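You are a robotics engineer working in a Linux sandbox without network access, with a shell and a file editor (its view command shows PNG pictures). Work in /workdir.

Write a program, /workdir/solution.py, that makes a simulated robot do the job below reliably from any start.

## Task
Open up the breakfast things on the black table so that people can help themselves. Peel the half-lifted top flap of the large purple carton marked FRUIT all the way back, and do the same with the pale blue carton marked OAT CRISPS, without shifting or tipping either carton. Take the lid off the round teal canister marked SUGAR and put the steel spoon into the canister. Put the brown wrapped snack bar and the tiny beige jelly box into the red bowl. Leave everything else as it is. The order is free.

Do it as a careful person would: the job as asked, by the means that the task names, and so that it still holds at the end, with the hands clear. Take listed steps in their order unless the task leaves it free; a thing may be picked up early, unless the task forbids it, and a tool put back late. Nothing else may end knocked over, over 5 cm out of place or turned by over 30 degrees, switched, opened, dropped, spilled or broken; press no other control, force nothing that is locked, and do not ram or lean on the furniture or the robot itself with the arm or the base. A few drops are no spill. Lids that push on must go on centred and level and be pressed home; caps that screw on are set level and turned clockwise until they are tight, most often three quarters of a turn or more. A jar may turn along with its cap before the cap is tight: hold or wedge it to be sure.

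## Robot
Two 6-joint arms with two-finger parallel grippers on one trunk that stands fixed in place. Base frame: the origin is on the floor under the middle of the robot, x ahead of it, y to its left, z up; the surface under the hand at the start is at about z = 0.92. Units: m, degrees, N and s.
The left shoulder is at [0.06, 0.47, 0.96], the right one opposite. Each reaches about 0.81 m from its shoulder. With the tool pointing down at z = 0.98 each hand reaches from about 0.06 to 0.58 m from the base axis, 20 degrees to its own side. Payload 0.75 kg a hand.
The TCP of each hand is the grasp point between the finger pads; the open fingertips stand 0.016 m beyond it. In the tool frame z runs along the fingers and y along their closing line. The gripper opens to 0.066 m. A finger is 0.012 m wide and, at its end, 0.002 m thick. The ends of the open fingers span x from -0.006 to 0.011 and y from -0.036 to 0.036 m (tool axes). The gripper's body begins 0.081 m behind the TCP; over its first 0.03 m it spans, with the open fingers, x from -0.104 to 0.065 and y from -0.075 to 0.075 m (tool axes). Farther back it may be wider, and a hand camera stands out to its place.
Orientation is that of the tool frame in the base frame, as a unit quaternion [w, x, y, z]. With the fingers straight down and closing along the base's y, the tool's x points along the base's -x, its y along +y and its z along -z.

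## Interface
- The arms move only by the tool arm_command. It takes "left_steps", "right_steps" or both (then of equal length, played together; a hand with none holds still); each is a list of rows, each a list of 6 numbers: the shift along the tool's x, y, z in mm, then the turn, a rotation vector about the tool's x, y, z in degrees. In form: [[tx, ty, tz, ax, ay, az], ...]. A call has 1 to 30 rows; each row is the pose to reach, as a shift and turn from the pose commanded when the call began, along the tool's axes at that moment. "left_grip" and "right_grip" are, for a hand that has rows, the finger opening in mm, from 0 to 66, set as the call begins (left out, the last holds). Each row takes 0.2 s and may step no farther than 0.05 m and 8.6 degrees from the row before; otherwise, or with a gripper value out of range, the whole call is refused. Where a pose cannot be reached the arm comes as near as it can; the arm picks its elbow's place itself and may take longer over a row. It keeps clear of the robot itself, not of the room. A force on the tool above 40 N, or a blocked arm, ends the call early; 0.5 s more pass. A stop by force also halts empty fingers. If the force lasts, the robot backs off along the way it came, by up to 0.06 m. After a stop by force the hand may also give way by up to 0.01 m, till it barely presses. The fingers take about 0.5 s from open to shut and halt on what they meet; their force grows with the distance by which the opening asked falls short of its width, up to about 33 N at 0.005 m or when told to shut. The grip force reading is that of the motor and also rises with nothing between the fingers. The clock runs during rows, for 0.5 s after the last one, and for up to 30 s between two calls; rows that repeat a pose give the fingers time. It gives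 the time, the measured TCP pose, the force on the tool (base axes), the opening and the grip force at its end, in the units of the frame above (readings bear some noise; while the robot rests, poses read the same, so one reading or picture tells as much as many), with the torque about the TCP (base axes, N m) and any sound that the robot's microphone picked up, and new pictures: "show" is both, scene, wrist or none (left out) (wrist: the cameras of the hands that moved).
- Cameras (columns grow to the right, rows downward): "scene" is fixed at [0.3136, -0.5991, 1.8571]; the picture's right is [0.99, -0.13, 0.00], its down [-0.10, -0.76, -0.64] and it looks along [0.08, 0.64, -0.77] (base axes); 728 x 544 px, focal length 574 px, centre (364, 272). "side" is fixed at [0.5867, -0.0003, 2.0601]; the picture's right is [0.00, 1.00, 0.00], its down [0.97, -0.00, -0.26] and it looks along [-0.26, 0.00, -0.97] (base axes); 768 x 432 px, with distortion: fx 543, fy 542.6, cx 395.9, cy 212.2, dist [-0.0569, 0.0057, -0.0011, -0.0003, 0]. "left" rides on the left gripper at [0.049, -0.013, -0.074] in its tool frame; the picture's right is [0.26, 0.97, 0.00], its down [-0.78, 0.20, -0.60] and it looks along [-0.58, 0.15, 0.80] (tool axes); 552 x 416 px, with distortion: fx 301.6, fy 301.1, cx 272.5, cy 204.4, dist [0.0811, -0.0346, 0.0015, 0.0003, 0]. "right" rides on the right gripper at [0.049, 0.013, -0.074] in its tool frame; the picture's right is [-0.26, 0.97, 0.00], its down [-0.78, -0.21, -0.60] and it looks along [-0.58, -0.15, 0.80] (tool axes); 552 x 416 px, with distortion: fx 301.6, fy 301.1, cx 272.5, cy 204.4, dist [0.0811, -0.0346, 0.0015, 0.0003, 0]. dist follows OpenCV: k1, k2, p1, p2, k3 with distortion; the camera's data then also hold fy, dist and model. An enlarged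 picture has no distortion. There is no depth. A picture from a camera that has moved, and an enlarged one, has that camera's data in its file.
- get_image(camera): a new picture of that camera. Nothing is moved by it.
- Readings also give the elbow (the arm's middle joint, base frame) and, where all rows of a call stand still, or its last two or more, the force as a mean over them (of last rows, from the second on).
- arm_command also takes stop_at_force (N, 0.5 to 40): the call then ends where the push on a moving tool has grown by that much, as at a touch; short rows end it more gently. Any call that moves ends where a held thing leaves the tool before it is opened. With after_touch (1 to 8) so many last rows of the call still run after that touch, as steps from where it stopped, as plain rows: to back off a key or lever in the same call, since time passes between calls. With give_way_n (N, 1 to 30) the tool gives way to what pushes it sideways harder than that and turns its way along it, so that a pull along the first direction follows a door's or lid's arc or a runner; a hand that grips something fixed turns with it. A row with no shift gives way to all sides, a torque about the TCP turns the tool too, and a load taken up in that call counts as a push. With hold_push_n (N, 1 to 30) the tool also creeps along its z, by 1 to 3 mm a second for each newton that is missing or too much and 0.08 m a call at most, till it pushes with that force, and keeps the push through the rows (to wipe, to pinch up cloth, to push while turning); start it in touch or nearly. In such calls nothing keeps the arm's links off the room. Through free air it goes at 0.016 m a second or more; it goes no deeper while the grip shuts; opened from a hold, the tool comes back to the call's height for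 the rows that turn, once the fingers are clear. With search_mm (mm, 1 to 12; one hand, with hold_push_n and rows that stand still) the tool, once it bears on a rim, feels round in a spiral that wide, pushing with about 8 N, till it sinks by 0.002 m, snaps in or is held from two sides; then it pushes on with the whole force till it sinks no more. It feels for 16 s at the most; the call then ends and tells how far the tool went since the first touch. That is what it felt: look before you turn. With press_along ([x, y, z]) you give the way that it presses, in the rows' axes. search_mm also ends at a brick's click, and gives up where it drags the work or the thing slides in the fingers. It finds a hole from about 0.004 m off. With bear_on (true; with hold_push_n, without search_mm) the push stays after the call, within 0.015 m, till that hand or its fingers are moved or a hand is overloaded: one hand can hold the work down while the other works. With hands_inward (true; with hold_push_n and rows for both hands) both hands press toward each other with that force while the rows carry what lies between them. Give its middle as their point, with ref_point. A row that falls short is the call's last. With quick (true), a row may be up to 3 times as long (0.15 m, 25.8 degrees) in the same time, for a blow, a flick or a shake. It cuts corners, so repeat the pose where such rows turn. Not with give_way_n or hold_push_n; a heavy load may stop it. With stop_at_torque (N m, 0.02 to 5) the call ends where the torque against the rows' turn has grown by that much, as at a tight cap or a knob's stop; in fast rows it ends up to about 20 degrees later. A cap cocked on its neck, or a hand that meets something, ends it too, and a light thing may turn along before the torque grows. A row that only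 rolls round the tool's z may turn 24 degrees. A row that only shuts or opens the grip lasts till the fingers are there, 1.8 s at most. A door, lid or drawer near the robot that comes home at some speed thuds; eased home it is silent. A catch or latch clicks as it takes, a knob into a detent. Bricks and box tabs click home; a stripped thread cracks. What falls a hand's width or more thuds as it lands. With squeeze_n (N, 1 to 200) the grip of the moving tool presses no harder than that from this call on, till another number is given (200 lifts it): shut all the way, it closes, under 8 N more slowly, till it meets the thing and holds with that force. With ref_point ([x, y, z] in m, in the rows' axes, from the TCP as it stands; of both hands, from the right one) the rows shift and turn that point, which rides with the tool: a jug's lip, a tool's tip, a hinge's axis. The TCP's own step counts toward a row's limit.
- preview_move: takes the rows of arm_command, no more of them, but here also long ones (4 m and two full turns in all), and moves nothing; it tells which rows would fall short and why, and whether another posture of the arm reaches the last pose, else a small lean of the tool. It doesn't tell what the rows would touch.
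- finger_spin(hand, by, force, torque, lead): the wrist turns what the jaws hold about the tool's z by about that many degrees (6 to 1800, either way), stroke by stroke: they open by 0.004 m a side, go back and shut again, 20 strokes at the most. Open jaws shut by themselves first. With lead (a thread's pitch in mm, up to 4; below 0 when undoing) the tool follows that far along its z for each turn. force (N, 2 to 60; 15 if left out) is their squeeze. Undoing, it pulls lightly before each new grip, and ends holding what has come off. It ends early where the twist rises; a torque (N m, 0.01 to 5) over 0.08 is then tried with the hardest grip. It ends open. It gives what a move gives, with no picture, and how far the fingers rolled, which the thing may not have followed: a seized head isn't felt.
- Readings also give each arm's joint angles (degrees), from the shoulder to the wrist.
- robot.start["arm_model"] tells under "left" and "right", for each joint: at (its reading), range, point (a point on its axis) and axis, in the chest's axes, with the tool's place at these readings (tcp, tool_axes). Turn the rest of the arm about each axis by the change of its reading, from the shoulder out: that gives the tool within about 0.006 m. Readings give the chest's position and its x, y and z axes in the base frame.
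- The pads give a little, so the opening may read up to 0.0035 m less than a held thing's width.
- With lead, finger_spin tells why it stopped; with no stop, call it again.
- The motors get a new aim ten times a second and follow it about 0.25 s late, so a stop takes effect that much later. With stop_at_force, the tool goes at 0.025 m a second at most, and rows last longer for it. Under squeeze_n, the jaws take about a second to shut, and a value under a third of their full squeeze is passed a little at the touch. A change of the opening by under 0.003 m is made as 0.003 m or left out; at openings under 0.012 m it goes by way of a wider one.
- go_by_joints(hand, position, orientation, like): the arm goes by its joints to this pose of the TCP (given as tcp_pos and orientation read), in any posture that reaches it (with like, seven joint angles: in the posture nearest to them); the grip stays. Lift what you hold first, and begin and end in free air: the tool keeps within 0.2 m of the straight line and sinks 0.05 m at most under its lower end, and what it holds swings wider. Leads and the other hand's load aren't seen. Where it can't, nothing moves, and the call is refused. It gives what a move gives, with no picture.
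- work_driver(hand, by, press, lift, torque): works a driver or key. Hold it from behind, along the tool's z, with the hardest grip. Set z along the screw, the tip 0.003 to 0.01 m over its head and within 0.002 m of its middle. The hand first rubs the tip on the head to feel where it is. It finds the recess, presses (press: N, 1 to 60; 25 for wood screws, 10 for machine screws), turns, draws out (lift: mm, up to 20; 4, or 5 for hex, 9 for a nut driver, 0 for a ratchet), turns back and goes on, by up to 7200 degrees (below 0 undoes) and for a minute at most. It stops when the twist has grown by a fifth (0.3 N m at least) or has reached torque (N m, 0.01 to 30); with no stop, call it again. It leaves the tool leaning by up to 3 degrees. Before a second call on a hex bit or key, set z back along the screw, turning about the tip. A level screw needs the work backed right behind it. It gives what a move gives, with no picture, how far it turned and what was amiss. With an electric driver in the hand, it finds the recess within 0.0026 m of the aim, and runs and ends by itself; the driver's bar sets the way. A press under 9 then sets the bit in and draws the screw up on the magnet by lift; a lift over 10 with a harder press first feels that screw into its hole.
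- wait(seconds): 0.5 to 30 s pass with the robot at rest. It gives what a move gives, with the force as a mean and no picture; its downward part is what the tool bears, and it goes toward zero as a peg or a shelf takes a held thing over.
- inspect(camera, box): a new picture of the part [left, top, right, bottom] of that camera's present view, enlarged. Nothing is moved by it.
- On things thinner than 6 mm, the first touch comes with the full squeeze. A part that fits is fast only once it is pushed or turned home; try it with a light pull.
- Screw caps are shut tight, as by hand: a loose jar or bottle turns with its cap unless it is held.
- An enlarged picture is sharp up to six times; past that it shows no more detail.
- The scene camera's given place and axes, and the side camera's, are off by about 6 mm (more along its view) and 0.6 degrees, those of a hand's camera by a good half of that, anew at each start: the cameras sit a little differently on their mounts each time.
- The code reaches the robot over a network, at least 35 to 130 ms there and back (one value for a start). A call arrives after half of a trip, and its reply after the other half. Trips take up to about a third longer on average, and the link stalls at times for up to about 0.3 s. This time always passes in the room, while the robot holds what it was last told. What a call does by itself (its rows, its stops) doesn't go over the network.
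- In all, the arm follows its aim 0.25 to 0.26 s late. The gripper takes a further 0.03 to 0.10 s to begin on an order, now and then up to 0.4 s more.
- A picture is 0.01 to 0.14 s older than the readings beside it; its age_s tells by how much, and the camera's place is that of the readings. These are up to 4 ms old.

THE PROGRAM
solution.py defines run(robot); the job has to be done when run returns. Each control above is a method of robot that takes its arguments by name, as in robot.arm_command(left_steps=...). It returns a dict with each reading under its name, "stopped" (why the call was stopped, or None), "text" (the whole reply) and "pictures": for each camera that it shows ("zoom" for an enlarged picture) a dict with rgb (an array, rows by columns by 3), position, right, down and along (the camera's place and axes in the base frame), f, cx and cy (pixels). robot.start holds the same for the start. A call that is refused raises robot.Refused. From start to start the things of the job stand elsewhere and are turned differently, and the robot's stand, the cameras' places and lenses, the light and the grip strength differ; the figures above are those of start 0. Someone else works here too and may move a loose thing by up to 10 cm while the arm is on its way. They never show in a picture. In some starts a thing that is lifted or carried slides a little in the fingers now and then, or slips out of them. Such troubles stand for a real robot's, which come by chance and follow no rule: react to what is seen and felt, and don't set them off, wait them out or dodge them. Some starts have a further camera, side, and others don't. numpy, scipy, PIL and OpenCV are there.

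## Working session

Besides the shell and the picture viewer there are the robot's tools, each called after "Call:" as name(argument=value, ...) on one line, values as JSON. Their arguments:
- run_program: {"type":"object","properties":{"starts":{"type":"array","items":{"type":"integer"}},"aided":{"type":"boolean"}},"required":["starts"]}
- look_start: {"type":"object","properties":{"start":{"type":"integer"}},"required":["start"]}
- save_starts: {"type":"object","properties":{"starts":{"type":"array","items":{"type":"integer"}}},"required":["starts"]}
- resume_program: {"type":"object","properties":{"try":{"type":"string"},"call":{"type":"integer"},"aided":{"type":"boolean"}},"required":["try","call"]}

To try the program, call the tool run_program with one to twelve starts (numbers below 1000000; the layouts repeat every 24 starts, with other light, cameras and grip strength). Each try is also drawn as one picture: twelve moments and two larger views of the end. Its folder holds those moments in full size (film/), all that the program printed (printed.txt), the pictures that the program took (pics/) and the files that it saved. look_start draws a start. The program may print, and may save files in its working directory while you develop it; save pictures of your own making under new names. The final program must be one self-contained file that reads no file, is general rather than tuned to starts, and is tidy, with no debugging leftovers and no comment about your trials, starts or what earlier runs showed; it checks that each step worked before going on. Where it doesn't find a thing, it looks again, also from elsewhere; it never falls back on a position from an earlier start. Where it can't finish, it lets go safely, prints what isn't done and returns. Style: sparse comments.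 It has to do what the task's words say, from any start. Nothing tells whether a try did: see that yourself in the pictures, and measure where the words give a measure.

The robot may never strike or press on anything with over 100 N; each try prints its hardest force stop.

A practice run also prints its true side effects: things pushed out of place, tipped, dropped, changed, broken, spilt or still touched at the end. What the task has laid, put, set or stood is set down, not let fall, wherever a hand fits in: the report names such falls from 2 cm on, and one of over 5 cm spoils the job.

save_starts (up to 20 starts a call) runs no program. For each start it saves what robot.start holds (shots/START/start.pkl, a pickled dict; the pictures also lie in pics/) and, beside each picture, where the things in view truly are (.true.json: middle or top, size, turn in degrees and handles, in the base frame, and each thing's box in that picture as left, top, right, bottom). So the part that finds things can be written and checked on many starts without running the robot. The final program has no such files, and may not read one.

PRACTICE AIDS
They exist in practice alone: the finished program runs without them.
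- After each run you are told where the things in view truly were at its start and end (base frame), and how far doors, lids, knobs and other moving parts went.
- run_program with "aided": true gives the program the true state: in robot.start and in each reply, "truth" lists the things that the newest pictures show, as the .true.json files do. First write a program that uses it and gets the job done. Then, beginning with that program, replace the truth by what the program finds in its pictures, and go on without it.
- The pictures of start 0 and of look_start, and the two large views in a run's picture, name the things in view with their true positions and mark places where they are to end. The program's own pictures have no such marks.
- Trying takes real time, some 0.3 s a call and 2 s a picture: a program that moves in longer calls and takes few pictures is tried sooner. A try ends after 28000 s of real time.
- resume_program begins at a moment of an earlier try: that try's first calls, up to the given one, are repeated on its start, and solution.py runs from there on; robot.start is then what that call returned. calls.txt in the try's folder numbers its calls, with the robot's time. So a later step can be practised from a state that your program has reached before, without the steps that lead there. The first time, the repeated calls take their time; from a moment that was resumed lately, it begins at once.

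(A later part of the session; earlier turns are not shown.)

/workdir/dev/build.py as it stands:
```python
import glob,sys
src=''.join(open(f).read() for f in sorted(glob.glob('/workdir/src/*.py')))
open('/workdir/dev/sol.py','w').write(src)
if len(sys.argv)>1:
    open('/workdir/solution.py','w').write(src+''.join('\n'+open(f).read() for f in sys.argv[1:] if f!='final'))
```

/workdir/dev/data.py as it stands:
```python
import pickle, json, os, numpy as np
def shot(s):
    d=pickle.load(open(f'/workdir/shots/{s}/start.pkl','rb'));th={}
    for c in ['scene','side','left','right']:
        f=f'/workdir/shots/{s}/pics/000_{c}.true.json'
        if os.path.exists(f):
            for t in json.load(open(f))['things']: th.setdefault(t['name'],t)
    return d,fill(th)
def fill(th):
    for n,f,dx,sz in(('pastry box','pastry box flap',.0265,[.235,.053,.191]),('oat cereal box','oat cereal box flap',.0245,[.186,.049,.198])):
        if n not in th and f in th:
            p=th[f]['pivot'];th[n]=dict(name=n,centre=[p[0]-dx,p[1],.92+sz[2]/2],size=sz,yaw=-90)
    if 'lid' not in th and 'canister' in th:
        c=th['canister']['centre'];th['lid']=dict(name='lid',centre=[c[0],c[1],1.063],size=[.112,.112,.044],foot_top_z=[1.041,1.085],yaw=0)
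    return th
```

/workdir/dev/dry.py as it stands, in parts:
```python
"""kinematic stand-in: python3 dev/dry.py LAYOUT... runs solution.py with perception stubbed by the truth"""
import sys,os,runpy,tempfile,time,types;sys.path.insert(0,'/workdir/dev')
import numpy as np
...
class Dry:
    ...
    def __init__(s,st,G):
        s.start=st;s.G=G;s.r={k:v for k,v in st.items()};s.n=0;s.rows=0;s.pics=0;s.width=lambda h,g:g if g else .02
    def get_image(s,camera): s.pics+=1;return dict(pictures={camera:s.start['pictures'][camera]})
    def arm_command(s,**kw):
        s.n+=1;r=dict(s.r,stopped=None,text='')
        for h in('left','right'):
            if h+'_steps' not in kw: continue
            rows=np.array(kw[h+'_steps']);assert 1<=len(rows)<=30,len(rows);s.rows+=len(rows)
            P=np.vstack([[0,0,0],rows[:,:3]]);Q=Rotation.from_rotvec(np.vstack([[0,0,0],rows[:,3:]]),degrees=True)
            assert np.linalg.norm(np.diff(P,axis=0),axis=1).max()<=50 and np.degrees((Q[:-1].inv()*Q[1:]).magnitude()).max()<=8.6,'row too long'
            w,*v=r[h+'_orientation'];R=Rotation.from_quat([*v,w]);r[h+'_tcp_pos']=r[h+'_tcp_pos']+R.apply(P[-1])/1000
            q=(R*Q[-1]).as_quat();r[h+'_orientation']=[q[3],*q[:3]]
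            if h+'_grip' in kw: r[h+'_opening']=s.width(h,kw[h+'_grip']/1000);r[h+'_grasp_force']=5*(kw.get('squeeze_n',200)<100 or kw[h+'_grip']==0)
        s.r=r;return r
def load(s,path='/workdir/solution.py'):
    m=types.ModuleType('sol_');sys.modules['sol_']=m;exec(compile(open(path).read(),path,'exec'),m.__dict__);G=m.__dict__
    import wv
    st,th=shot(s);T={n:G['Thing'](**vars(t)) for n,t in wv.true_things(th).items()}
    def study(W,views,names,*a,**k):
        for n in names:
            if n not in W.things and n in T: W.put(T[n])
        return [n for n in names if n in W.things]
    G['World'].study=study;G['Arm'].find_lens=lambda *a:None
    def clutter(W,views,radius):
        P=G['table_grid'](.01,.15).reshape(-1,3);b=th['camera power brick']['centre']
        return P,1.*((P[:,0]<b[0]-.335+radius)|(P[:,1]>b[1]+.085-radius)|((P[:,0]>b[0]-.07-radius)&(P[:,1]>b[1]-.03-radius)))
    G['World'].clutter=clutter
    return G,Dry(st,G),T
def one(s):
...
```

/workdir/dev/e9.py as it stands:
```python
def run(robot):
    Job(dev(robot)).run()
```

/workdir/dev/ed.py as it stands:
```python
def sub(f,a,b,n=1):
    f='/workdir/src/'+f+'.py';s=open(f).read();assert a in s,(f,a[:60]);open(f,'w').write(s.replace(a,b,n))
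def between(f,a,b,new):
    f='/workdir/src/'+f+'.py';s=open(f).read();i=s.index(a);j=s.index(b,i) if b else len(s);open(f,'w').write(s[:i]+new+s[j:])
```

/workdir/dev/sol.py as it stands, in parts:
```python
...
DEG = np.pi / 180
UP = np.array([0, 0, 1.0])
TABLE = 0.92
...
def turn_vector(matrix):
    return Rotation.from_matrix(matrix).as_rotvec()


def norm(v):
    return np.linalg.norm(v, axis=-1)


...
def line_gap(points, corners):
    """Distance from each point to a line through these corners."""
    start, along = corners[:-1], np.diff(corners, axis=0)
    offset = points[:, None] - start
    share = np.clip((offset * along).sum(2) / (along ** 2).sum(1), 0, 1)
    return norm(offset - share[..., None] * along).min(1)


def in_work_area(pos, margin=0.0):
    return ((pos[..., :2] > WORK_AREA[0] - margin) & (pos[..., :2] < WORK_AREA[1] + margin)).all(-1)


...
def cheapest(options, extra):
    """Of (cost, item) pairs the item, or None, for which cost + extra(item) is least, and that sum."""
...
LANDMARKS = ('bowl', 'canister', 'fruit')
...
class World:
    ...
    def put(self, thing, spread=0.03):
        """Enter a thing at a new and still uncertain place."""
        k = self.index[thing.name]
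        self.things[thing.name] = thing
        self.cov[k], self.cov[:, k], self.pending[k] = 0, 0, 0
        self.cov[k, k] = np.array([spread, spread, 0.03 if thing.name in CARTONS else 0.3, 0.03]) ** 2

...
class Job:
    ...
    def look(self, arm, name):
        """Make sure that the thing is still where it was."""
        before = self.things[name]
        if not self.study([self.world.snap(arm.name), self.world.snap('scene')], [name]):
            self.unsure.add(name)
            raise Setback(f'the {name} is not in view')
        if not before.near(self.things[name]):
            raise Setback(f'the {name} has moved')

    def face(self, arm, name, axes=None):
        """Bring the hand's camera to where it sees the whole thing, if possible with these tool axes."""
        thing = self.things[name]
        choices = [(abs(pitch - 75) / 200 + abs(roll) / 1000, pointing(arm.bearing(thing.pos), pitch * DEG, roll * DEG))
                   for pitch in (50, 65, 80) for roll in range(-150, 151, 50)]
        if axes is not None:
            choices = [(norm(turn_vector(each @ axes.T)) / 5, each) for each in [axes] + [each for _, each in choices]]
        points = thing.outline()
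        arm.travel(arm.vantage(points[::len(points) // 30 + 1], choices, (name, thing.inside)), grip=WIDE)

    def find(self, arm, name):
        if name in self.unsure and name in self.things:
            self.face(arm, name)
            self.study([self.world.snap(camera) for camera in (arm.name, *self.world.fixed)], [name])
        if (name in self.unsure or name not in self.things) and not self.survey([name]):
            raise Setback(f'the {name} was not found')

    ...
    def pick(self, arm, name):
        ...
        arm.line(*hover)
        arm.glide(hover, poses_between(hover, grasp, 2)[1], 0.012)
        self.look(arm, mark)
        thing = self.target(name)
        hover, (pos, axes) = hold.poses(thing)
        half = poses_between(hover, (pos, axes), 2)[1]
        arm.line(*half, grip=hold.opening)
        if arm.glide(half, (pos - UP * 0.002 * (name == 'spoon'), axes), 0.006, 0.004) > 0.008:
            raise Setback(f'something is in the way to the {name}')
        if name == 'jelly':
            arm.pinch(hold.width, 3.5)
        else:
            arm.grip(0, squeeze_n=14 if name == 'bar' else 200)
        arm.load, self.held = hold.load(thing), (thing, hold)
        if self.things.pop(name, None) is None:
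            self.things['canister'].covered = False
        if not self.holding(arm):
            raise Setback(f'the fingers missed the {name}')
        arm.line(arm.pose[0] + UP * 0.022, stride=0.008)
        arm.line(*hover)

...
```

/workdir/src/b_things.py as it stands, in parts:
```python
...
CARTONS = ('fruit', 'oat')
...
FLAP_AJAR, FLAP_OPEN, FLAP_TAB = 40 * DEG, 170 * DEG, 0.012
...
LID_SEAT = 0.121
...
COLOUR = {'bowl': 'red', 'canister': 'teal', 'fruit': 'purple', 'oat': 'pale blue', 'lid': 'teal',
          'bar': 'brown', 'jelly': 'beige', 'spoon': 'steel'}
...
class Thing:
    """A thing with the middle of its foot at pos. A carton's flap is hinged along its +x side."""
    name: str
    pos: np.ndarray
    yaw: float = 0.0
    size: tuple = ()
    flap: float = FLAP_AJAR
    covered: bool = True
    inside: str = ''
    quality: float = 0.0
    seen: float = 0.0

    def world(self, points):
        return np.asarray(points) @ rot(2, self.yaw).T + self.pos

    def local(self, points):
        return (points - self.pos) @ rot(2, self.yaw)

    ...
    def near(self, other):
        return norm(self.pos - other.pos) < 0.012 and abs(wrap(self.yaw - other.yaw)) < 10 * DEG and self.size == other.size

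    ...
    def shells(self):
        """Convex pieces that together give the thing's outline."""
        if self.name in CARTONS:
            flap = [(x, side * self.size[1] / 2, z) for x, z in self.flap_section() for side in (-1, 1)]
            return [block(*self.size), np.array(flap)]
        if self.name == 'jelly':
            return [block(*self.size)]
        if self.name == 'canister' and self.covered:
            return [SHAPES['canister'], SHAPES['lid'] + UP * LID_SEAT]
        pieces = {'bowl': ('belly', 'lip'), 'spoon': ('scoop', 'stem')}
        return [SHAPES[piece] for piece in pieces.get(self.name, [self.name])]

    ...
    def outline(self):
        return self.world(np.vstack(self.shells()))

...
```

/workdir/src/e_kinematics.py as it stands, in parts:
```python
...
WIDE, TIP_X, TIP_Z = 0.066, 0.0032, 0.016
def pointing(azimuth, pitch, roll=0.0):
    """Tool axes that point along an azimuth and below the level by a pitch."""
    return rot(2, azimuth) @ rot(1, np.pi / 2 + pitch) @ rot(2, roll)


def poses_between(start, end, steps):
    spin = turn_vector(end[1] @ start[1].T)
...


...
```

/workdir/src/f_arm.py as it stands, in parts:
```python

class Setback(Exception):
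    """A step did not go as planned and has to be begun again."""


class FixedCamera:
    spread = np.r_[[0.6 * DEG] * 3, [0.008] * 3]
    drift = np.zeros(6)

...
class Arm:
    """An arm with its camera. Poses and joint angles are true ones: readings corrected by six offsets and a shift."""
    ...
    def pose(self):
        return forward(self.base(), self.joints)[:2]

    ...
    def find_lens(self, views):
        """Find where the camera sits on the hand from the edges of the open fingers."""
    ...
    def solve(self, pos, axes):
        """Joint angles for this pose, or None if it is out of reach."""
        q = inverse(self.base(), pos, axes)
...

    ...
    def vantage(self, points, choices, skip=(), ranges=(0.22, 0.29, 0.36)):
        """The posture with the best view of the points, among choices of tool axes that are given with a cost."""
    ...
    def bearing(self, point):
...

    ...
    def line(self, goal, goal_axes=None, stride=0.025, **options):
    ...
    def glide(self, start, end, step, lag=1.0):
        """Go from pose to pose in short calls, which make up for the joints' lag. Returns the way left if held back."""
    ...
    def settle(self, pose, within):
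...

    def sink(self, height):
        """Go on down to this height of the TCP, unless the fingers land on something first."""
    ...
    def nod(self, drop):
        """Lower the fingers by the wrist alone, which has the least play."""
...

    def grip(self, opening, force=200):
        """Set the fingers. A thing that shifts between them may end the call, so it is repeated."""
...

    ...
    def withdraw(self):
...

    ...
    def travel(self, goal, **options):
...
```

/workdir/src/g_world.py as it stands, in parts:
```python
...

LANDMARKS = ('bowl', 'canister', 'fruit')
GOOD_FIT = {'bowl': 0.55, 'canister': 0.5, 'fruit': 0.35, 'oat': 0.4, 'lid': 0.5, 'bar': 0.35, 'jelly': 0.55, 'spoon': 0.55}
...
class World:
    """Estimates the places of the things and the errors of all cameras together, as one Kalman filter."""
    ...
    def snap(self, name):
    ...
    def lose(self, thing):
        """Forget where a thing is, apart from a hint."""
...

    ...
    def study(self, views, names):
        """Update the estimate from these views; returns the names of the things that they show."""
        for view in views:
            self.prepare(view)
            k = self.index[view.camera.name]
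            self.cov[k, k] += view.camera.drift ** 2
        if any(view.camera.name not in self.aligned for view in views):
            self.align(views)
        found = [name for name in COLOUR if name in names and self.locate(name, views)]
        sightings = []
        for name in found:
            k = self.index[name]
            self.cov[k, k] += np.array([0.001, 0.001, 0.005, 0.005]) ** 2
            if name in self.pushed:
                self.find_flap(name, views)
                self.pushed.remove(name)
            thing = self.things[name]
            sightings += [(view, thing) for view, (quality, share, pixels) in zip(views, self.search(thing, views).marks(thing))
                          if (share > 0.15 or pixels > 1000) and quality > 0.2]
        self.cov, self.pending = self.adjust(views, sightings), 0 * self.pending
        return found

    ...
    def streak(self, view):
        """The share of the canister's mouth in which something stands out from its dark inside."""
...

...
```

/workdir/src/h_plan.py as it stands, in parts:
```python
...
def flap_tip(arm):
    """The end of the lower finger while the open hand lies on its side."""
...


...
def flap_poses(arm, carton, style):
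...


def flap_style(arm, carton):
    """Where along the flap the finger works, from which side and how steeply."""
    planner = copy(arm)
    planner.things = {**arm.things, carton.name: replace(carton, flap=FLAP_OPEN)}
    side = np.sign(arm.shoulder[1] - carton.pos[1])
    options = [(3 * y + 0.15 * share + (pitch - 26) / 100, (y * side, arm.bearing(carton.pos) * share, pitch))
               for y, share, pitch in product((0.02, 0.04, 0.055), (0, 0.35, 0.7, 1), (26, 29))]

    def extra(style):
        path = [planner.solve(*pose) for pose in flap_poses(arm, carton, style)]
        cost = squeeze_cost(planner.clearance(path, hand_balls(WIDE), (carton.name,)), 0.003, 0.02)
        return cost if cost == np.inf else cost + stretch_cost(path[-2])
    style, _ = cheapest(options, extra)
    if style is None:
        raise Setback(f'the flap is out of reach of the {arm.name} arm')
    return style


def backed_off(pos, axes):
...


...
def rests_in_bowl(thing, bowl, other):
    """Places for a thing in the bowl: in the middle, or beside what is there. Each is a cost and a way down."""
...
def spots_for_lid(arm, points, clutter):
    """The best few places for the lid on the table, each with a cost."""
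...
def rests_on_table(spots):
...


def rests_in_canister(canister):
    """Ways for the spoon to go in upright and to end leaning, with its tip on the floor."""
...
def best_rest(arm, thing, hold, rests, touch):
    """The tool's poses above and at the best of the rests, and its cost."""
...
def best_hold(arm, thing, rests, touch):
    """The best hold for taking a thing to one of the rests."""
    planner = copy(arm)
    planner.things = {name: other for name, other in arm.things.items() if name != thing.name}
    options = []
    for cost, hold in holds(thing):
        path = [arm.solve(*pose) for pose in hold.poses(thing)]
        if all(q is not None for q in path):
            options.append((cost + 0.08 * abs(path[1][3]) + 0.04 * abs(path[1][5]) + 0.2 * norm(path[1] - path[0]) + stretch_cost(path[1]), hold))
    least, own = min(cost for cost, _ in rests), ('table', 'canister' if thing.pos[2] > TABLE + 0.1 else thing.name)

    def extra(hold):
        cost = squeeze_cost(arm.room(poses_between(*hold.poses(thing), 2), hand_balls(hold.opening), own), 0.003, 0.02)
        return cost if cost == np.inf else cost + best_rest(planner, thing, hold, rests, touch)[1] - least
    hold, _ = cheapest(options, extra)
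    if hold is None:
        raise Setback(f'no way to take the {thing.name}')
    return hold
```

```bash
cd /workdir && python3 - <<'E'
import sys;sys.path.insert(0,'/workdir/dev')
from ed import *
sub('e_kinematics','''class Setback(Exception):
    """A step did not go as planned and has to be begun again."""
''','''class Setback(Exception):
    """A step did not go as planned and has to be begun again."""


class Impasse(Setback):
    """A step cannot be done as things stand."""
''') if 'class Setback' in open('/workdir/src/e_kinematics.py').read() else sub('f_arm','''class Setback(Exception):
    """A step did not go as planned and has to be begun again."""
''','''class Setback(Exception):
    """A step did not go as planned and has to be begun again."""


class Impasse(Setback):
    """A step cannot be done as things stand."""
''')
sub('h_plan','''    style, _ = cheapest(options, extra)
    if style is None:
        raise Setback(f'the flap is out of reach of the {arm.name} arm')
    return style
''','''    return cheapest(options, extra)[0]
''')
sub('h_plan','''    hold, _ = cheapest(options, extra)
    if hold is None:
        raise Setback(f'no way to take the {thing.name}')
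    return hold
''','''    return cheapest(options, extra)[0]
''')
sub('h_plan',"least, own = min(cost for cost, _ in rests),","least, own = min((cost for cost, _ in rests), default=0),")
sub('h_plan',"('table', 'canister' if thing.pos[2] > TABLE + 0.1 else thing.name)","('table', thing.name, thing.inside)")
sub('g_world',"np.array([0.001, 0.001, 0.005, 0.005]) ** 2","np.array([0.001, 0.001, 0.005, 0]) ** 2")
sub('b_things',"    covered: bool = True\n","    covered: bool = True\n    with_spoon: bool = False\n")
sub('b_things','''            if self.name == 'canister' and self.covered:
                gap =''','''            if self.with_spoon:
                gap = np.minimum(gap, line_gap(section, np.array([(0, 0.17), (0.06, 0.17), (0.04, 0.135)])) - 0.02)
            if self.name == 'canister' and self.covered:
                gap =''')
E
cat > src/i_job.py <<'E'


# ---------------------------------------------------------------- the job

# Poses of the left hand to look from, as x, y, z, azimuth, pitch and roll; the right hand mirrors them.
SURVEY = [(0.21, 0.28, 1.22, -35, 80, 0), (0.32, 0.41, 1.24, -35, 70, 60), (0.36, 0.36, 1.23, 10, 75, 100)]
SEARCH = [(0.33, 0.17, 1.24, -45, 65, 0), (0.5, 0.33, 1.24, -15, 60, 0), (0.48, 0.42, 1.24, -5, 62, 80)]
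HANDS = {'bar': 'right', 'jelly': 'right', 'oat': 'right', 'fruit': 'left', 'lid': 'left', 'spoon': 'left'}
GOALS = {'bar': ('bowl', 'jelly'), 'jelly': ('bowl', 'bar'), 'lid': ('table',), 'spoon': ('canister',)}
TASKS = {'bar': 'snack bar into the bowl', 'jelly': 'jelly box into the bowl', 'oat': 'flap of the oat carton',
         'fruit': 'flap of the fruit carton', 'lid': 'lid off the canister', 'spoon': 'spoon into the canister'}
ROUNDS, TRIES = 3, 6


class Job:
    def __init__(self, robot):
        self.robot, self.world = robot, World(robot)
        self.things, self.arms = self.world.things, self.world.arms
        self.arm, self.held, self.clutter = self.arms['right'], None, None
        self.unsure, self.spoon_in = set(), False
        self.pushes = dict.fromkeys(CARTONS, 0)

    def done(self, name):
        thing = self.things.get(name)
        if name == 'spoon':
            return self.spoon_in
        if name in self.unsure or self.held or self.mark(name) != name:
            return False
        if name == 'lid':
            return thing is None or not thing.inside
        if name in CARTONS:
            return thing is not None and thing.flap > FLAP_OPEN - (4 if self.pushes[name] < 2 else 8) * DEG
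        return thing is not None and thing.inside == 'bowl'

    def mark(self, name):
        """The thing to watch for a step: the lid counts as part of the canister until it has been lifted."""
        return 'canister' if name == 'lid' and self.things.get('canister', self.world.models['canister']).covered else name

    def park(self, arm):
        if norm(arm.read - arm.home) > 0.2:
            arm.travel(arm.home + arm.error[:6], grip=WIDE)

    def use(self, arm):
        if arm is not self.arm:
            self.park(self.arm)
        self.arm = arm

    # Looking

    def study(self, views, names):
        found = self.world.study(views, names)
        self.unsure -= set(found)
        return found

    def snaps(self, *cameras):
        return [self.world.snap(name) for name in (*cameras, *self.world.fixed)]

    def tour(self, poses):
        """Views of the table from the fixed cameras and from both hands."""
        self.park(self.arm)
        views = self.snaps()
        for arm in self.arms.values():
            self.use(arm)
            for x, y, z, azimuth, pitch, roll in poses:
                axes = pointing(azimuth * arm.side * DEG, pitch * DEG, roll * arm.side * DEG)
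                arm.travel(arm.solve(np.array([x, y * arm.side, z]), axes), grip=WIDE)
                views.append(self.world.snap(arm.name))
        return views

    def survey(self):
        views = self.tour(SURVEY)
        for arm in self.arms.values():
            arm.find_lens([view for view in views if view.camera is arm])
        names = set(COLOUR) - {'lid'}
        missing = names - set(self.study(views, names))
        if missing:
            self.study(self.tour(SEARCH), missing)
        self.clutter = self.world.clutter(views, 0.066)

    def glance(self):
        """Let the fixed cameras tell whether anything has been moved."""
        before = {name: thing for name, thing in self.things.items() if not thing.inside and name not in self.unsure}
        self.world.study(self.snaps(), before)
        moved = {name for name, thing in before.items() if not thing.near(self.things[name])}
        self.unsure |= {name for name, thing in self.things.items() if moved & {name, thing.inside}}

    def look(self, name):
        """Make sure that a thing is still where it was."""
        before = self.things[name]
        views = [self.world.snap(self.arm.name), self.world.snap('scene')]
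        if not self.study(views, [name]):
            self.unsure.add(name)
            raise Setback(f'the {name} is not in view')
        if not before.near(self.things[name]):
            for other in [each for each in self.things.values() if each.inside == name]:
                self.world.put(replace(other, pos=other.pos + self.things[name].pos - before.pos), 0.005)
            raise Setback(f'the {name} has moved')

    def face(self, thing, axes=None):
        """Bring the hand's camera to where it sees the whole thing, if possible with these tool axes."""
        arm, points = self.arm, thing.outline()
        choices = [(abs(pitch - 75) / 200 + abs(roll) / 1000, pointing(arm.bearing(thing.pos), pitch * DEG, roll * DEG))
                   for pitch in (35, 50, 65, 80) for roll in range(-150, 151, 50)]
        if axes is not None:
            choices = [(norm(turn_vector(each @ axes.T)) / 5, each) for each in [axes] + [each for _, each in choices]]
        arm.travel(arm.vantage(points[::len(points) // 30 + 1], choices, (thing.name, thing.inside)), grip=WIDE)

    def find(self, name):
        """Look again for a thing whose place is in doubt: from close by, then from all around."""
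        if name in self.things and name not in self.unsure:
            return
        last = self.things.get(name, self.world.models[name])
        if in_work_area(last.pos, 0.05):
            if norm(last.pos - self.arm.shoulder) > 0.72:
                self.use(min(self.arms.values(), key=lambda arm: norm(last.pos - arm.shoulder)))
            self.face(self.things.get(last.inside, last))
            if name in self.study(self.snaps(self.arm.name), [name, last.inside]):
                return
        if name not in (*LANDMARKS, *CARTONS):
            self.world.lose(last)
        if not any(self.study(self.tour(poses), [name]) for poses in (SURVEY, SEARCH)):
            self.unsure.discard(name)
            raise Impasse(f'the {name} was not found')

    def check_spoon(self):
        """Look into the canister for a spoon that was last held near it."""
        if 'spoon' not in self.things and norm(self.world.models['spoon'].pos - self.things['canister'].pos) < 0.16:
            self.things['canister'].with_spoon = True
            self.face(replace(self.world.models['lid'], name='canister', covered=False, pos=self.things['canister'].pos + UP * 0.03))
            views = self.snaps(self.arm.name)
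            self.spoon_in = bool(self.study(views, ['canister'])) and self.world.streak(views[0]) > 0.02
            self.things['canister'].with_spoon = self.spoon_in

    def verify(self, name):
        """Settle all doubts about the things of a step and about those that may be in its way."""
        for vessel in set(GOALS.get(name, ())[:1]) - {'table'}:
            self.find(vessel)
        if name == 'spoon':
            self.check_spoon()
        if not self.done(name):
            self.find(self.mark(name))
        for other in sorted(self.unsure & set(self.things)):
            self.find(other)

    # The flaps

    def open_flap(self, name, style):
        arm = self.arm
        arm.travel(arm.solve(*flap_poses(arm, self.things[name], style)[0]), grip=WIDE)
        self.look(name)
        arm.glide(*flap_poses(arm, self.things[name], style)[:2], 0.012)
        self.look(name)
        carton = self.things[name]
        poses = flap_poses(arm, carton, style)
        arm.settle(poses[1], 0.003)
        self.world.pushed.add(name)
        self.unsure.add(name)
        for start, end in zip(poses[1:-2], poses[2:-1]):
            arm.glide(start, end, 0.0055)
        for _ in range(9):
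            pos, axes = arm.pose
            x, _, z = carton.local(pos + axes @ flap_tip(arm)) - np.multiply(carton.size, [0.5, 0, 1])
            left = z - x * np.tan(np.pi - FLAP_OPEN) - 0.001 + 0.0015 * min(self.pushes[name], 2)
            if left < 0.0007:
                break
            arm.nod(min(left, 0.0035))
        self.pushes[name] += 1
        self.things[name] = replace(carton, flap=FLAP_OPEN)
        arm.nod(-0.022)
        arm.line(arm.pose[0] + UP * 0.02 - axes[:, 2] * 0.03)
        arm.travel(arm.solve(*poses[0]))
        self.look(name)

    # Taking and putting

    def target(self, name):
        if self.mark(name) == name:
            return self.things[name]
        return replace(self.world.models[name], pos=self.things['canister'].pos + UP * LID_SEAT, inside='canister')

    def rests(self, arm, thing):
        if thing.name == 'lid':
            return rests_on_table(spots_for_lid(arm, *self.clutter))
        if thing.name == 'spoon':
            return rests_in_canister(self.things['canister'])
        other = self.things.get(GOALS[thing.name][1])
        return rests_in_bowl(thing, self.things['bowl'], other if other and other.inside else None)

    def pick(self, name, hold):
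        arm, mark = self.arm, self.mark(name)
        if name == 'spoon':
            self.face(self.things[name], hold.poses(self.things[name])[0][1])
            self.look(mark)
        arm.travel(arm.solve(*hold.poses(self.target(name))[0]), grip=WIDE)
        self.look(mark)
        hover, grasp = hold.poses(self.target(name))
        arm.line(*hover)
        arm.glide(hover, poses_between(hover, grasp, 2)[1], 0.012)
        self.look(mark)
        thing = self.target(name)
        hover, grasp = hold.poses(thing)
        half = poses_between(hover, grasp, 2)[1]
        arm.line(*half, grip=hold.opening)
        if arm.glide(half, grasp, 0.005, 0.005) > 0.008:
            raise Setback(f'something is in the way to the {name}')
        if name in ('lid', 'spoon'):
            arm.sink(grasp[0][2] - 0.0005)
        hold = replace(hold, point=hold.point + UP * (arm.pose[0] - grasp[0]))
        self.held = thing, hold
        if name == 'jelly':
            arm.pinch(hold.width - 0.001, min(thing.size) - 0.012, 3.8)
        else:
            arm.grip(0, 14 if name == 'bar' else 200)
        if not self.holding():
            raise Setback(f'the fingers missed the {name}')
        arm.load = hold.load(thing)
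        self.world.lose(thing)
        if name == 'lid':
            self.things['canister'].covered = False
        arm.line(arm.pose[0] + UP * 0.022, stride=0.008)
        arm.line(*hover, stride=0.015)

    def holding(self):
        return self.arm.squeeze > 1.2 and self.arm.opening > (0.0008 if self.held[0].name == 'spoon' else 0.012)

    def let_go(self, wider):
        self.unsure.add(self.mark(self.held[0].name))
        self.arm.load, self.held = None, None
        self.arm.grip(self.arm.opening + wider)

    def place(self, thing, hold):
        arm, name, goal = self.arm, thing.name, GOALS[thing.name][0]
        way, _ = best_rest(arm, thing, hold, self.rests(arm, thing), GOALS[name])
        if way is None:
            raise Impasse(f'there is no way to put the {name} down')
        above, rest = way
        low = poses_between(above, rest, int(norm(above[0] - rest[0]) / 0.024))[-2]
        vessel = self.things.get(goal)

        def updated(pose):
            return pose if vessel is None else (pose[0] + self.things[goal].pos - vessel.pos, pose[1])

        arm.travel(arm.solve(*above))
        if vessel:
            self.look(goal)
        arm.line(*updated(above))
        if arm.glide(updated(above), updated(low), 0.012, 0.009):
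            raise Setback(f'something is in the way of the {name}')
        if vessel:
            self.look(goal)
        arm.glide(updated(low), updated(rest), 0.0045, 0.005)
        if not self.holding():
            raise Setback(f'the {name} has slipped')
        if name == 'spoon':
            self.world.lose(replace(thing, pos=vessel.pos))
        else:
            self.world.put(replace(hold.left(thing, *updated(rest)), inside=goal if vessel else ''))
        self.let_go(0.016 if goal == 'bowl' else 0.028)
        arm.line(*backed_off(*arm.pose), stride=0.012)

    def put_back(self):
        """Set down what is held: where it was taken, or else straight below."""
        arm, (thing, hold) = self.arm, self.held
        hover, grasp = hold.poses(thing)
        if self.safely(arm.travel, arm.solve(*hover)):
            grasp = np.r_[arm.pose[0][:2], grasp[0][2] - thing.pos[2] + TABLE], arm.pose[1]
        self.safely(arm.glide, arm.pose, grasp, 0.006, 0.005)
        self.world.lose(hold.left(thing, *arm.pose))
        self.let_go(0.028)
        arm.withdraw()

    def recover(self):
        """After a setback: open the fingers if they have nothing to carry, and get clear."""
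        arm = self.arm
        if self.held and (arm.load is None or not self.holding()):
            thing, hold = self.held
            if arm.load is not None:
                self.world.lose(hold.left(thing, *arm.pose))
            self.let_go(hold.opening - arm.opening)
        arm.withdraw()

    # The steps

    def plan(self, name):
        """Choose the arm for a step, the usual one if it can do it, and return its way of doing it."""
        for arm in sorted(self.arms.values(), key=lambda arm: arm.name != HANDS[name]):
            if name in CARTONS:
                plan = flap_style(arm, self.things[name])
            else:
                plan = best_hold(arm, self.target(name), self.rests(arm, self.target(name)), GOALS[name])
            if plan:
                self.use(arm)
                return plan
        raise Impasse(f'neither arm can get at the {name}')

    def step(self, name):
        if not self.held:
            self.verify(name)
            if self.done(name):
                return
            (self.open_flap if name in CARTONS else self.pick)(name, self.plan(name))
        if self.held:
            self.place(*self.held)
        self.verify(name)

    def safely(self, action, *arguments):
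        """Do something; returns the trouble that ended it, if any."""
        try:
            action(*arguments)
        except (Setback, self.robot.Refused) as trouble:
            print(f'Setback: {trouble}')
            return trouble

    def attempt(self, name):
        self.safely(self.use, self.arms[HANDS[name]])
        self.glance()
        for _ in range(TRIES):
            trouble = self.safely(self.step, name)
            if trouble:
                self.safely(self.recover)
            if self.done(name) or isinstance(trouble, Impasse):
                break
        if self.held:
            self.safely(self.put_back)

    def insist(self, action, *arguments):
        for _ in range(3):
            if not self.safely(action, *arguments):
                return True
            self.safely(self.recover)
        return False

    def run(self):
        if self.insist(self.survey):
            for name in list(HANDS) * ROUNDS:
                if not self.done(name) and (name != 'spoon' or self.done('lid')):
                    self.attempt(name)
        for self.arm in self.arms.values():
            self.insist(self.park, self.arm)
        left = [task for name, task in TASKS.items() if not self.done(name)]
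        print(f'Not done: {", ".join(left)}.' if left else 'All done.')


def run(robot):
    Job(robot).run()
E
python3 - <<'E'
s=open('/workdir/dev/dry.py').read()
s=s.replace("r[h+'_grasp_force']=5*(kw.get('squeeze_n',200)<100 or kw[h+'_grip']==0)","r[h+'_grasp_force']=5*(kw[h+'_grip']<26 or (kw[h+'_grip']<52 and s.pinching))")
s=s.replace("s.n=0;s.rows=0;","s.n=0;s.pinching=0;s.rows=0;")
s=s.replace("G['World'].study=study;","G['World'].study=study;G['World'].streak=lambda *a:1;")
s=s.replace("    return G,Dry(st,G),T","""    R=Dry(st,G);p0=G['Arm'].pinch
    def pinch(*a): R.pinching=1;p0(*a);R.pinching=0
    G['Arm'].pinch=pinch;G['Arm'].lag=lambda a,way:np.zeros(6)
    return G,R,T""")
open('/workdir/dev/dry.py','w').write(s)
E
python3 dev/build.py final && OMP_NUM_THREADS=1 timeout 560 python3 dev/dry.py 2>&1 | cut -c1-260
```

```text
L0 calls 236 rows 935 pics 74 t6 All done.
L1 calls 233 rows 918 pics 74 t6 All done.
L2 calls 235 rows 923 pics 74 t5 All done.
L3 calls 235 rows 950 pics 74 t6 All done.
L4 calls 234 rows 913 pics 74 t5 All done.
L5 calls 236 rows 908 pics 74 t5 All done.
L6 calls 236 rows 925 pics 74 t6 All done.
L7 calls 194 rows 749 pics 65 t3 Setback: neither arm can get at the spoon
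Setback: neither arm can get at the spoon
Setback: neither arm can get at the spoon
Not done: spoon into the canister.
L8 calls 239 rows 957 pics 74 t6 All done.
L9 calls 239 rows 978 pics 74 t4 All done.
L10 calls 245 rows 1044 pics 74 t7 All done.
L11 calls 237 rows 926 pics 74 t6 All done.
L12 calls 239 rows 928 pics 74 t5 All done.
L13 calls 241 rows 948 pics 74 t4 All done.
L14 calls 239 rows 948 pics 74 t5 All done.
L15 calls 238 rows 984 pics 74 t8 All done.
L16 calls 243 rows 1006 pics 74 t6 All done.
L17 calls 238 rows 947 pics 74 t5 All done.
L18 calls 240 rows 982 pics 74 t5 All done.
L19 calls 240 rows 953 pics 74 t5 All done.
L20 calls 240 rows 956 pics 74 t9 All done.
L21 calls 204 rows 835 pics 67 t6 Setback: neither arm can get at the jelly
Setback: neither arm can get at the jelly
Setback: neither arm can get at the jelly
Not done: jelly box into the bowl.
L22 calls 235 rows 922 pics 74 t9 All done.
L23 calls 240 rows 956 pics 74 t6 All done.
```

```bash
cd /workdir
python3 dev/build.py dev/rec.py dev/e9.py
```

```text
(no output)
```

Call:
run_program(starts=[3,5,6,10], aided=true)

```text
start 3: the program ran to its end; ended at 432 s after 358 calls; force stops 0; side effects: none; picture: runs/017_start3/film.png
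truly, at the start (base frame, m): pastry box flap middle [0.552, 0.194, 1.13], turned to 39.6 degrees (shut 0.0, open 170.0); oat cereal box flap middle [0.552, -0.056, 1.135], turned to 39.8 degrees (shut 0.0, open 170.0); canister middle [0.417, 0.153, 0.987], turned 3.0 degrees; spoon middle [0.401, 0.288, 0.929], turned 4.0 degrees; snack bar middle [0.314, -0.204, 0.931], turned -140.0 degrees; bowl middle [0.384, -0.049, 0.946], turned 166.0 degrees; jelly box middle [0.606, -0.251, 0.945], turned 79.0 degrees; sponge middle [0.57, -0.495, 0.936]; lid middle [0.417, 0.153, 1.063], turned 3.0 degrees; raisin box middle [0.347, -0.788, 0.987], turned 0.0 degrees; camera power brick middle [0.595, 0.385, 0.935], turned -90.0 degrees; pastry pack middle [0.561, 0.248, 0.994], turned -90.0 degrees; shortbread box middle [0.583, -0.675, 0.957], turned -87.0 degrees; pastry box middle [0.55, 0.194, 1.015], turned -90.0 degrees; can of soup middle [0.478, -0.79, 0.975], turned -70.0 degrees; right table drawer middle [0.425, -0.58, 0.781], slid to 0.0 (shut 0.0, open 0.33)
truly, at the end (base frame, m): pastry box flap middle [0.606, 0.194, 1.119], turned to 165.9 degrees (shut 0.0, open 170.0); oat cereal box flap middle [0.602, -0.056, 1.126], turned to 166.4 degrees (shut 0.0, open 170.0); canister middle [0.417, 0.153, 0.987], turned 3.0 degrees; spoon middle [0.433, 0.137, 1.01], turned 134.0 degrees; snack bar middle [0.382, -0.049, 0.961], turned -132.0 degrees; bowl middle [0.384, -0.049, 0.946], turned 166.0 degrees; jelly box middle [0.407, -0.068, 0.965], turned 49.0 degrees; lid middle [0.339, 0.391, 0.942], turned 20.0 degrees; sponge middle [0.57, -0.495, 0.936]; raisin box middle [0.347, -0.788, 0.987], turned 0.0 degrees; pastry pack middle [0.539, 0.248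, 0.994], turned -90.0 degrees; pastry pack middle [0.561, 0.248, 0.994], turned -90.0 degrees; camera power brick middle [0.595, 0.385, 0.935], turned -90.0 degrees; pastry box middle [0.55, 0.194, 1.015], turned -90.0 degrees; shortbread box middle [0.583, -0.675, 0.957], turned -87.0 degrees; can of soup middle [0.478, -0.79, 0.975], turned -70.0 degrees
truly, parts that move: pastry box flap turns from 0 (shut) to 170 (open) degrees: 39.6 at the start, 39.6 to 165.9 on the way, 165.9 at the end; oat cereal box flap turns from 0 (shut) to 170 (open) degrees: 39.8 at the start, 39.8 to 166.4 on the way, 166.4 at the end; right table drawer slides from 0 (shut) to 330 (open) mm: 0 at the start, 0 to 0 on the way, 0 at the end; left table drawer slides from 0 (shut) to 330 (open) mm: 0 at the start, 0 to 0 on the way, 0 at the end
All done.

start 5: the program ran to its end; ended at 519 s after 432 calls; force stops 0; side effects: jelly box broken; picture: runs/017_start5/film.png
truly, at the start (base frame, m): pastry box flap middle [0.552, 0.049, 1.13], turned to 39.6 degrees (shut 0.0, open 170.0); oat cereal box flap middle [0.552, -0.201, 1.135], turned to 39.8 degrees (shut 0.0, open 170.0); canister middle [0.43, 0.032, 0.987], turned -65.0 degrees; spoon middle [0.413, 0.188, 0.929], turned -171.0 degrees; snack bar middle [0.366, -0.323, 0.931], turned -177.0 degrees; bowl middle [0.406, -0.2, 0.946], turned -180.0 degrees; jelly box middle [0.388, -0.404, 0.945], turned 47.0 degrees; raisin box middle [0.347, -0.688, 0.987], turned 0.0 degrees; can of soup middle [0.478, -0.69, 0.975], turned -70.0 degrees; sponge middle [0.57, -0.395, 0.936]; shortbread box middle [0.583, -0.575, 0.957], turned -87.0 degrees; camera power brick middle [0.595, 0.485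, 0.935], turned -90.0 degrees; rice cake box middle [0.365, -0.816, 1.005], turned -96.0 degrees; oat cereal box middle [0.55, -0.201, 1.019], turned -90.0 degrees; right table drawer middle [0.425, -0.48, 0.781], slid to 0.0 (shut 0.0, open 0.33); camera mains cord middle [0.416, 0.574, 0.761]
truly, at the end (base frame, m): pastry box flap middle [0.614, 0.046, 1.125], turned to 154.0 degrees (shut 0.0, open 170.0); oat cereal box flap middle [0.602, -0.201, 1.124], turned to 169.6 degrees (shut 0.0, open 170.0); canister middle [0.43, 0.032, 0.987], turned -65.0 degrees; spoon middle [0.419, 0.191, 0.929], turned -170.0 degrees; snack bar middle [0.404, -0.202, 0.96], turned -141.0 degrees; bowl middle [0.406, -0.2, 0.946], turned -180.0 degrees; jelly box middle [0.381, -0.18, 0.95], turned 52.0 degrees; raisin box middle [0.347, -0.688, 0.987], turned 0.0 degrees; lid middle [0.382, 0.309, 0.942], turned -24.0 degrees; can of soup middle [0.478, -0.69, 0.975], turned -70.0 degrees; sponge middle [0.57, -0.395, 0.936]; shortbread box middle [0.583, -0.575, 0.957], turned -87.0 degrees; camera power brick middle [0.595, 0.485, 0.935], turned -90.0 degrees; rice cake box middle [0.365, -0.816, 1.005], turned -96.0 degrees; oat cereal box middle [0.55, -0.201, 1.019], turned -90.0 degrees; right table drawer middle [0.425, -0.48, 0.781], slid to 0.0 (shut 0.0, open 0.33)
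truly, parts that move: pastry box flap turns from 0 (shut) to 170 (open) degrees: 39.6 at the start, 39.6 to 154 on the way, 154 at the end; oat cereal box flap turns from 0 (shut) to 170 (open) degrees: 39.8 at the start, 39.8 to 169.6 on the way, 169.6 at the end; right table drawer slides from 0 (shut) to 330 (open) mm: 0 at the start, 0 to 0 on the way, 0 at the end; left table drawer slides from 0 (shut) to 330 (open) mm: 0 at the start, 0 to 0 on the way, 0 at the end
Setback: the canister is not in view
Setback: the canister is not in view
Setback: the canister is not in view
Setback: the canister is not in view
Setback: the canister is not in view
Setback: the canister is not in view
All done.

start 6: the program ran to its end; ended at 431 s after 368 calls; force stops 0; side effects: none; picture: runs/017_start6/film.png
truly, at the start (base frame, m): pastry box flap middle [0.602, 0.112, 1.13], turned to 39.6 degrees (shut 0.0, open 170.0); oat cereal box flap middle [0.602, -0.138, 1.135], turned to 39.8 degrees (shut 0.0, open 170.0); canister middle [0.393, 0.056, 0.987], turned -163.0 degrees; spoon middle [0.4, 0.245, 0.929], turned -5.0 degrees; snack bar middle [0.422, -0.39, 0.931], turned -94.0 degrees; bowl middle [0.432, -0.122, 0.946], turned -75.0 degrees; jelly box middle [0.418, -0.27, 0.945], turned 13.0 degrees; raisin box middle [0.397, -0.688, 0.987], turned 0.0 degrees; can of soup middle [0.528, -0.69, 0.975], turned -70.0 degrees; rice cake box middle [0.415, -0.816, 1.005], turned -96.0 degrees; sponge middle [0.62, -0.395, 0.936]; shortbread box middle [0.633, -0.575, 0.957], turned -87.0 degrees; camera power brick middle [0.645, 0.485, 0.935], turned -90.0 degrees; right table drawer middle [0.475, -0.48, 0.781], slid to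 0.0 (shut 0.0, open 0.33); lid middle [0.393, 0.056, 1.063], turned -163.0 degrees; camera mains cord middle [0.466, 0.574, 0.761]
truly, at the end (base frame, m): pastry box flap middle [0.656, 0.112, 1.119], turned to 165.9 degrees (shut 0.0, open 170.0); oat cereal box flap middle [0.678, -0.163, 1.124], turned to 170.0 degrees (shut 0.0, open 170.0); canister middle [0.392, 0.056, 0.987], turned -163.0 degrees; spoon middle [0.409, 0.041, 1.01], turned 135.0 degrees; snack bar middle [0.426, -0.118, 0.963], turned -141.0 degrees; bowl middle [0.432, -0.121, 0.946], turned -76.0 degrees; jelly box middle [0.447, -0.143, 0.956], turned 35.0 degrees; raisin box middle [0.397, -0.688, 0.987], turned 0.0 degrees; lid middle [0.508, 0.36, 0.942], turned -123.0 degrees; can of soup middle [0.528, -0.69, 0.975], turned -70.0 degrees; rice cake box middle [0.415, -0.816, 1.005], turned -96.0 degrees; sponge middle [0.62, -0.395, 0.936]; shortbread box middle [0.633, -0.575, 0.957], turned -87.0 degrees; camera power brick middle [0.645, 0.485, 0.935], turned -90.0 degrees; right table drawer middle [0.475, -0.48, 0.781], slid to 0.0 (shut 0.0, open 0.33); camera mains cord middle [0.466, 0.574, 0.761]
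truly, parts that move: pastry box flap turns from 0 (shut) to 170 (open) degrees: 39.6 at the start, 39.6 to 170 on the way, 165.9 at the end; oat cereal box flap turns from 0 (shut) to 170 (open) degrees: 39.8 at the start, 39.8 to 170 on the way, 170 at the end; right table drawer slides from 0 (shut) to 330 (open) mm: 0 at the start, 0 to 0 on the way, 0 at the end; left table drawer slides from 0 (shut) to 330 (open) mm: 0 at the start, 0 to 0 on the way, 0 at the end
Setback: the oat has moved
All done.

start 10: the program ran to its end; ended at 420 s after 328 calls; force stops 0; side effects: none; picture: runs/017_start10/film.png
truly, at the start (base frame, m): pastry box flap middle [0.552, 0.099, 1.13], turned to 39.6 degrees (shut 0.0, open 170.0); oat cereal box flap middle [0.552, -0.151, 1.135], turned to 39.8 degrees (shut 0.0, open 170.0); canister middle [0.362, 0.041, 0.987], turned 130.0 degrees; spoon middle [0.342, 0.276, 0.929], turned 158.0 degrees; snack bar middle [0.378, -0.337, 0.931], turned -118.0 degrees; bowl middle [0.362, -0.144, 0.946], turned 98.0 degrees; jelly box middle [0.6, -0.306, 0.945], turned -18.0 degrees; raisin box middle [0.347, -0.688, 0.987], turned 0.0 degrees; can of soup middle [0.478, -0.69, 0.975], turned -70.0 degrees; sponge middle [0.57, -0.395, 0.936]; shortbread box middle [0.583, -0.575, 0.957], turned -87.0 degrees; camera power brick middle [0.595, 0.485, 0.935], turned -90.0 degrees; rice cake box middle [0.365, -0.816, 1.005], turned -96.0 degrees; right table drawer middle [0.425, -0.48, 0.781], slid to 0.0 (shut 0.0, open 0.33); pastry pack middle [0.539, 0.153, 0.994], turned -90.0 degrees; camera mains cord middle [0.416, 0.574, 0.761]
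truly, at the end (base frame, m): pastry box flap middle [0.607, 0.099, 1.117], turned to 170.0 degrees (shut 0.0, open 170.0); oat cereal box flap middle [0.602, -0.151, 1.125], turned to 167.7 degrees (shut 0.0, open 170.0); canister middle [0.362, 0.042, 0.987], turned 130.0 degrees; spoon middle [0.377, 0.025, 1.01], turned 119.0 degrees; snack bar middle [0.364, -0.145, 0.963], turned -134.0 degrees; bowl middle [0.363, -0.144, 0.946], turned 99.0 degrees; jelly box middle [0.338, -0.127, 0.964], turned -134.0 degrees; lid middle [0.428, 0.377, 0.942], turned 170.0 degrees; raisin box middle [0.347, -0.688, 0.987], turned 0.0 degrees; can of soup middle [0.478, -0.69, 0.975], turned -70.0 degrees; sponge middle [0.57, -0.395, 0.936]; shortbread box middle [0.583, -0.575, 0.957], turned -87.0 degrees; camera power brick middle [0.595, 0.485, 0.935], turned -90.0 degrees; rice cake box middle [0.365, -0.816, 1.005], turned -96.0 degrees; right table drawer middle [0.425, -0.48, 0.781], slid to 0.0 (shut 0.0, open 0.33); pastry pack middle [0.539, 0.153, 0.994], turned -90.0 degrees
truly, parts that move: pastry box flap turns from 0 (shut) to 170 (open) degrees: 39.6 at the start, 39.6 to 170 on the way, 170 at the end; oat cereal box flap turns from 0 (shut) to 170 (open) degrees: 39.8 at the start, 39.8 to 167.7 on the way, 167.7 at the end; right table drawer slides from 0 (shut) to 330 (open) mm: 0 at the start, 0 to 0 on the way, 0 at the end; left table drawer slides from 0 (shut) to 330 (open) mm: 0 at the start, 0 to 0 on the way, 0 at the end
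All done.
```

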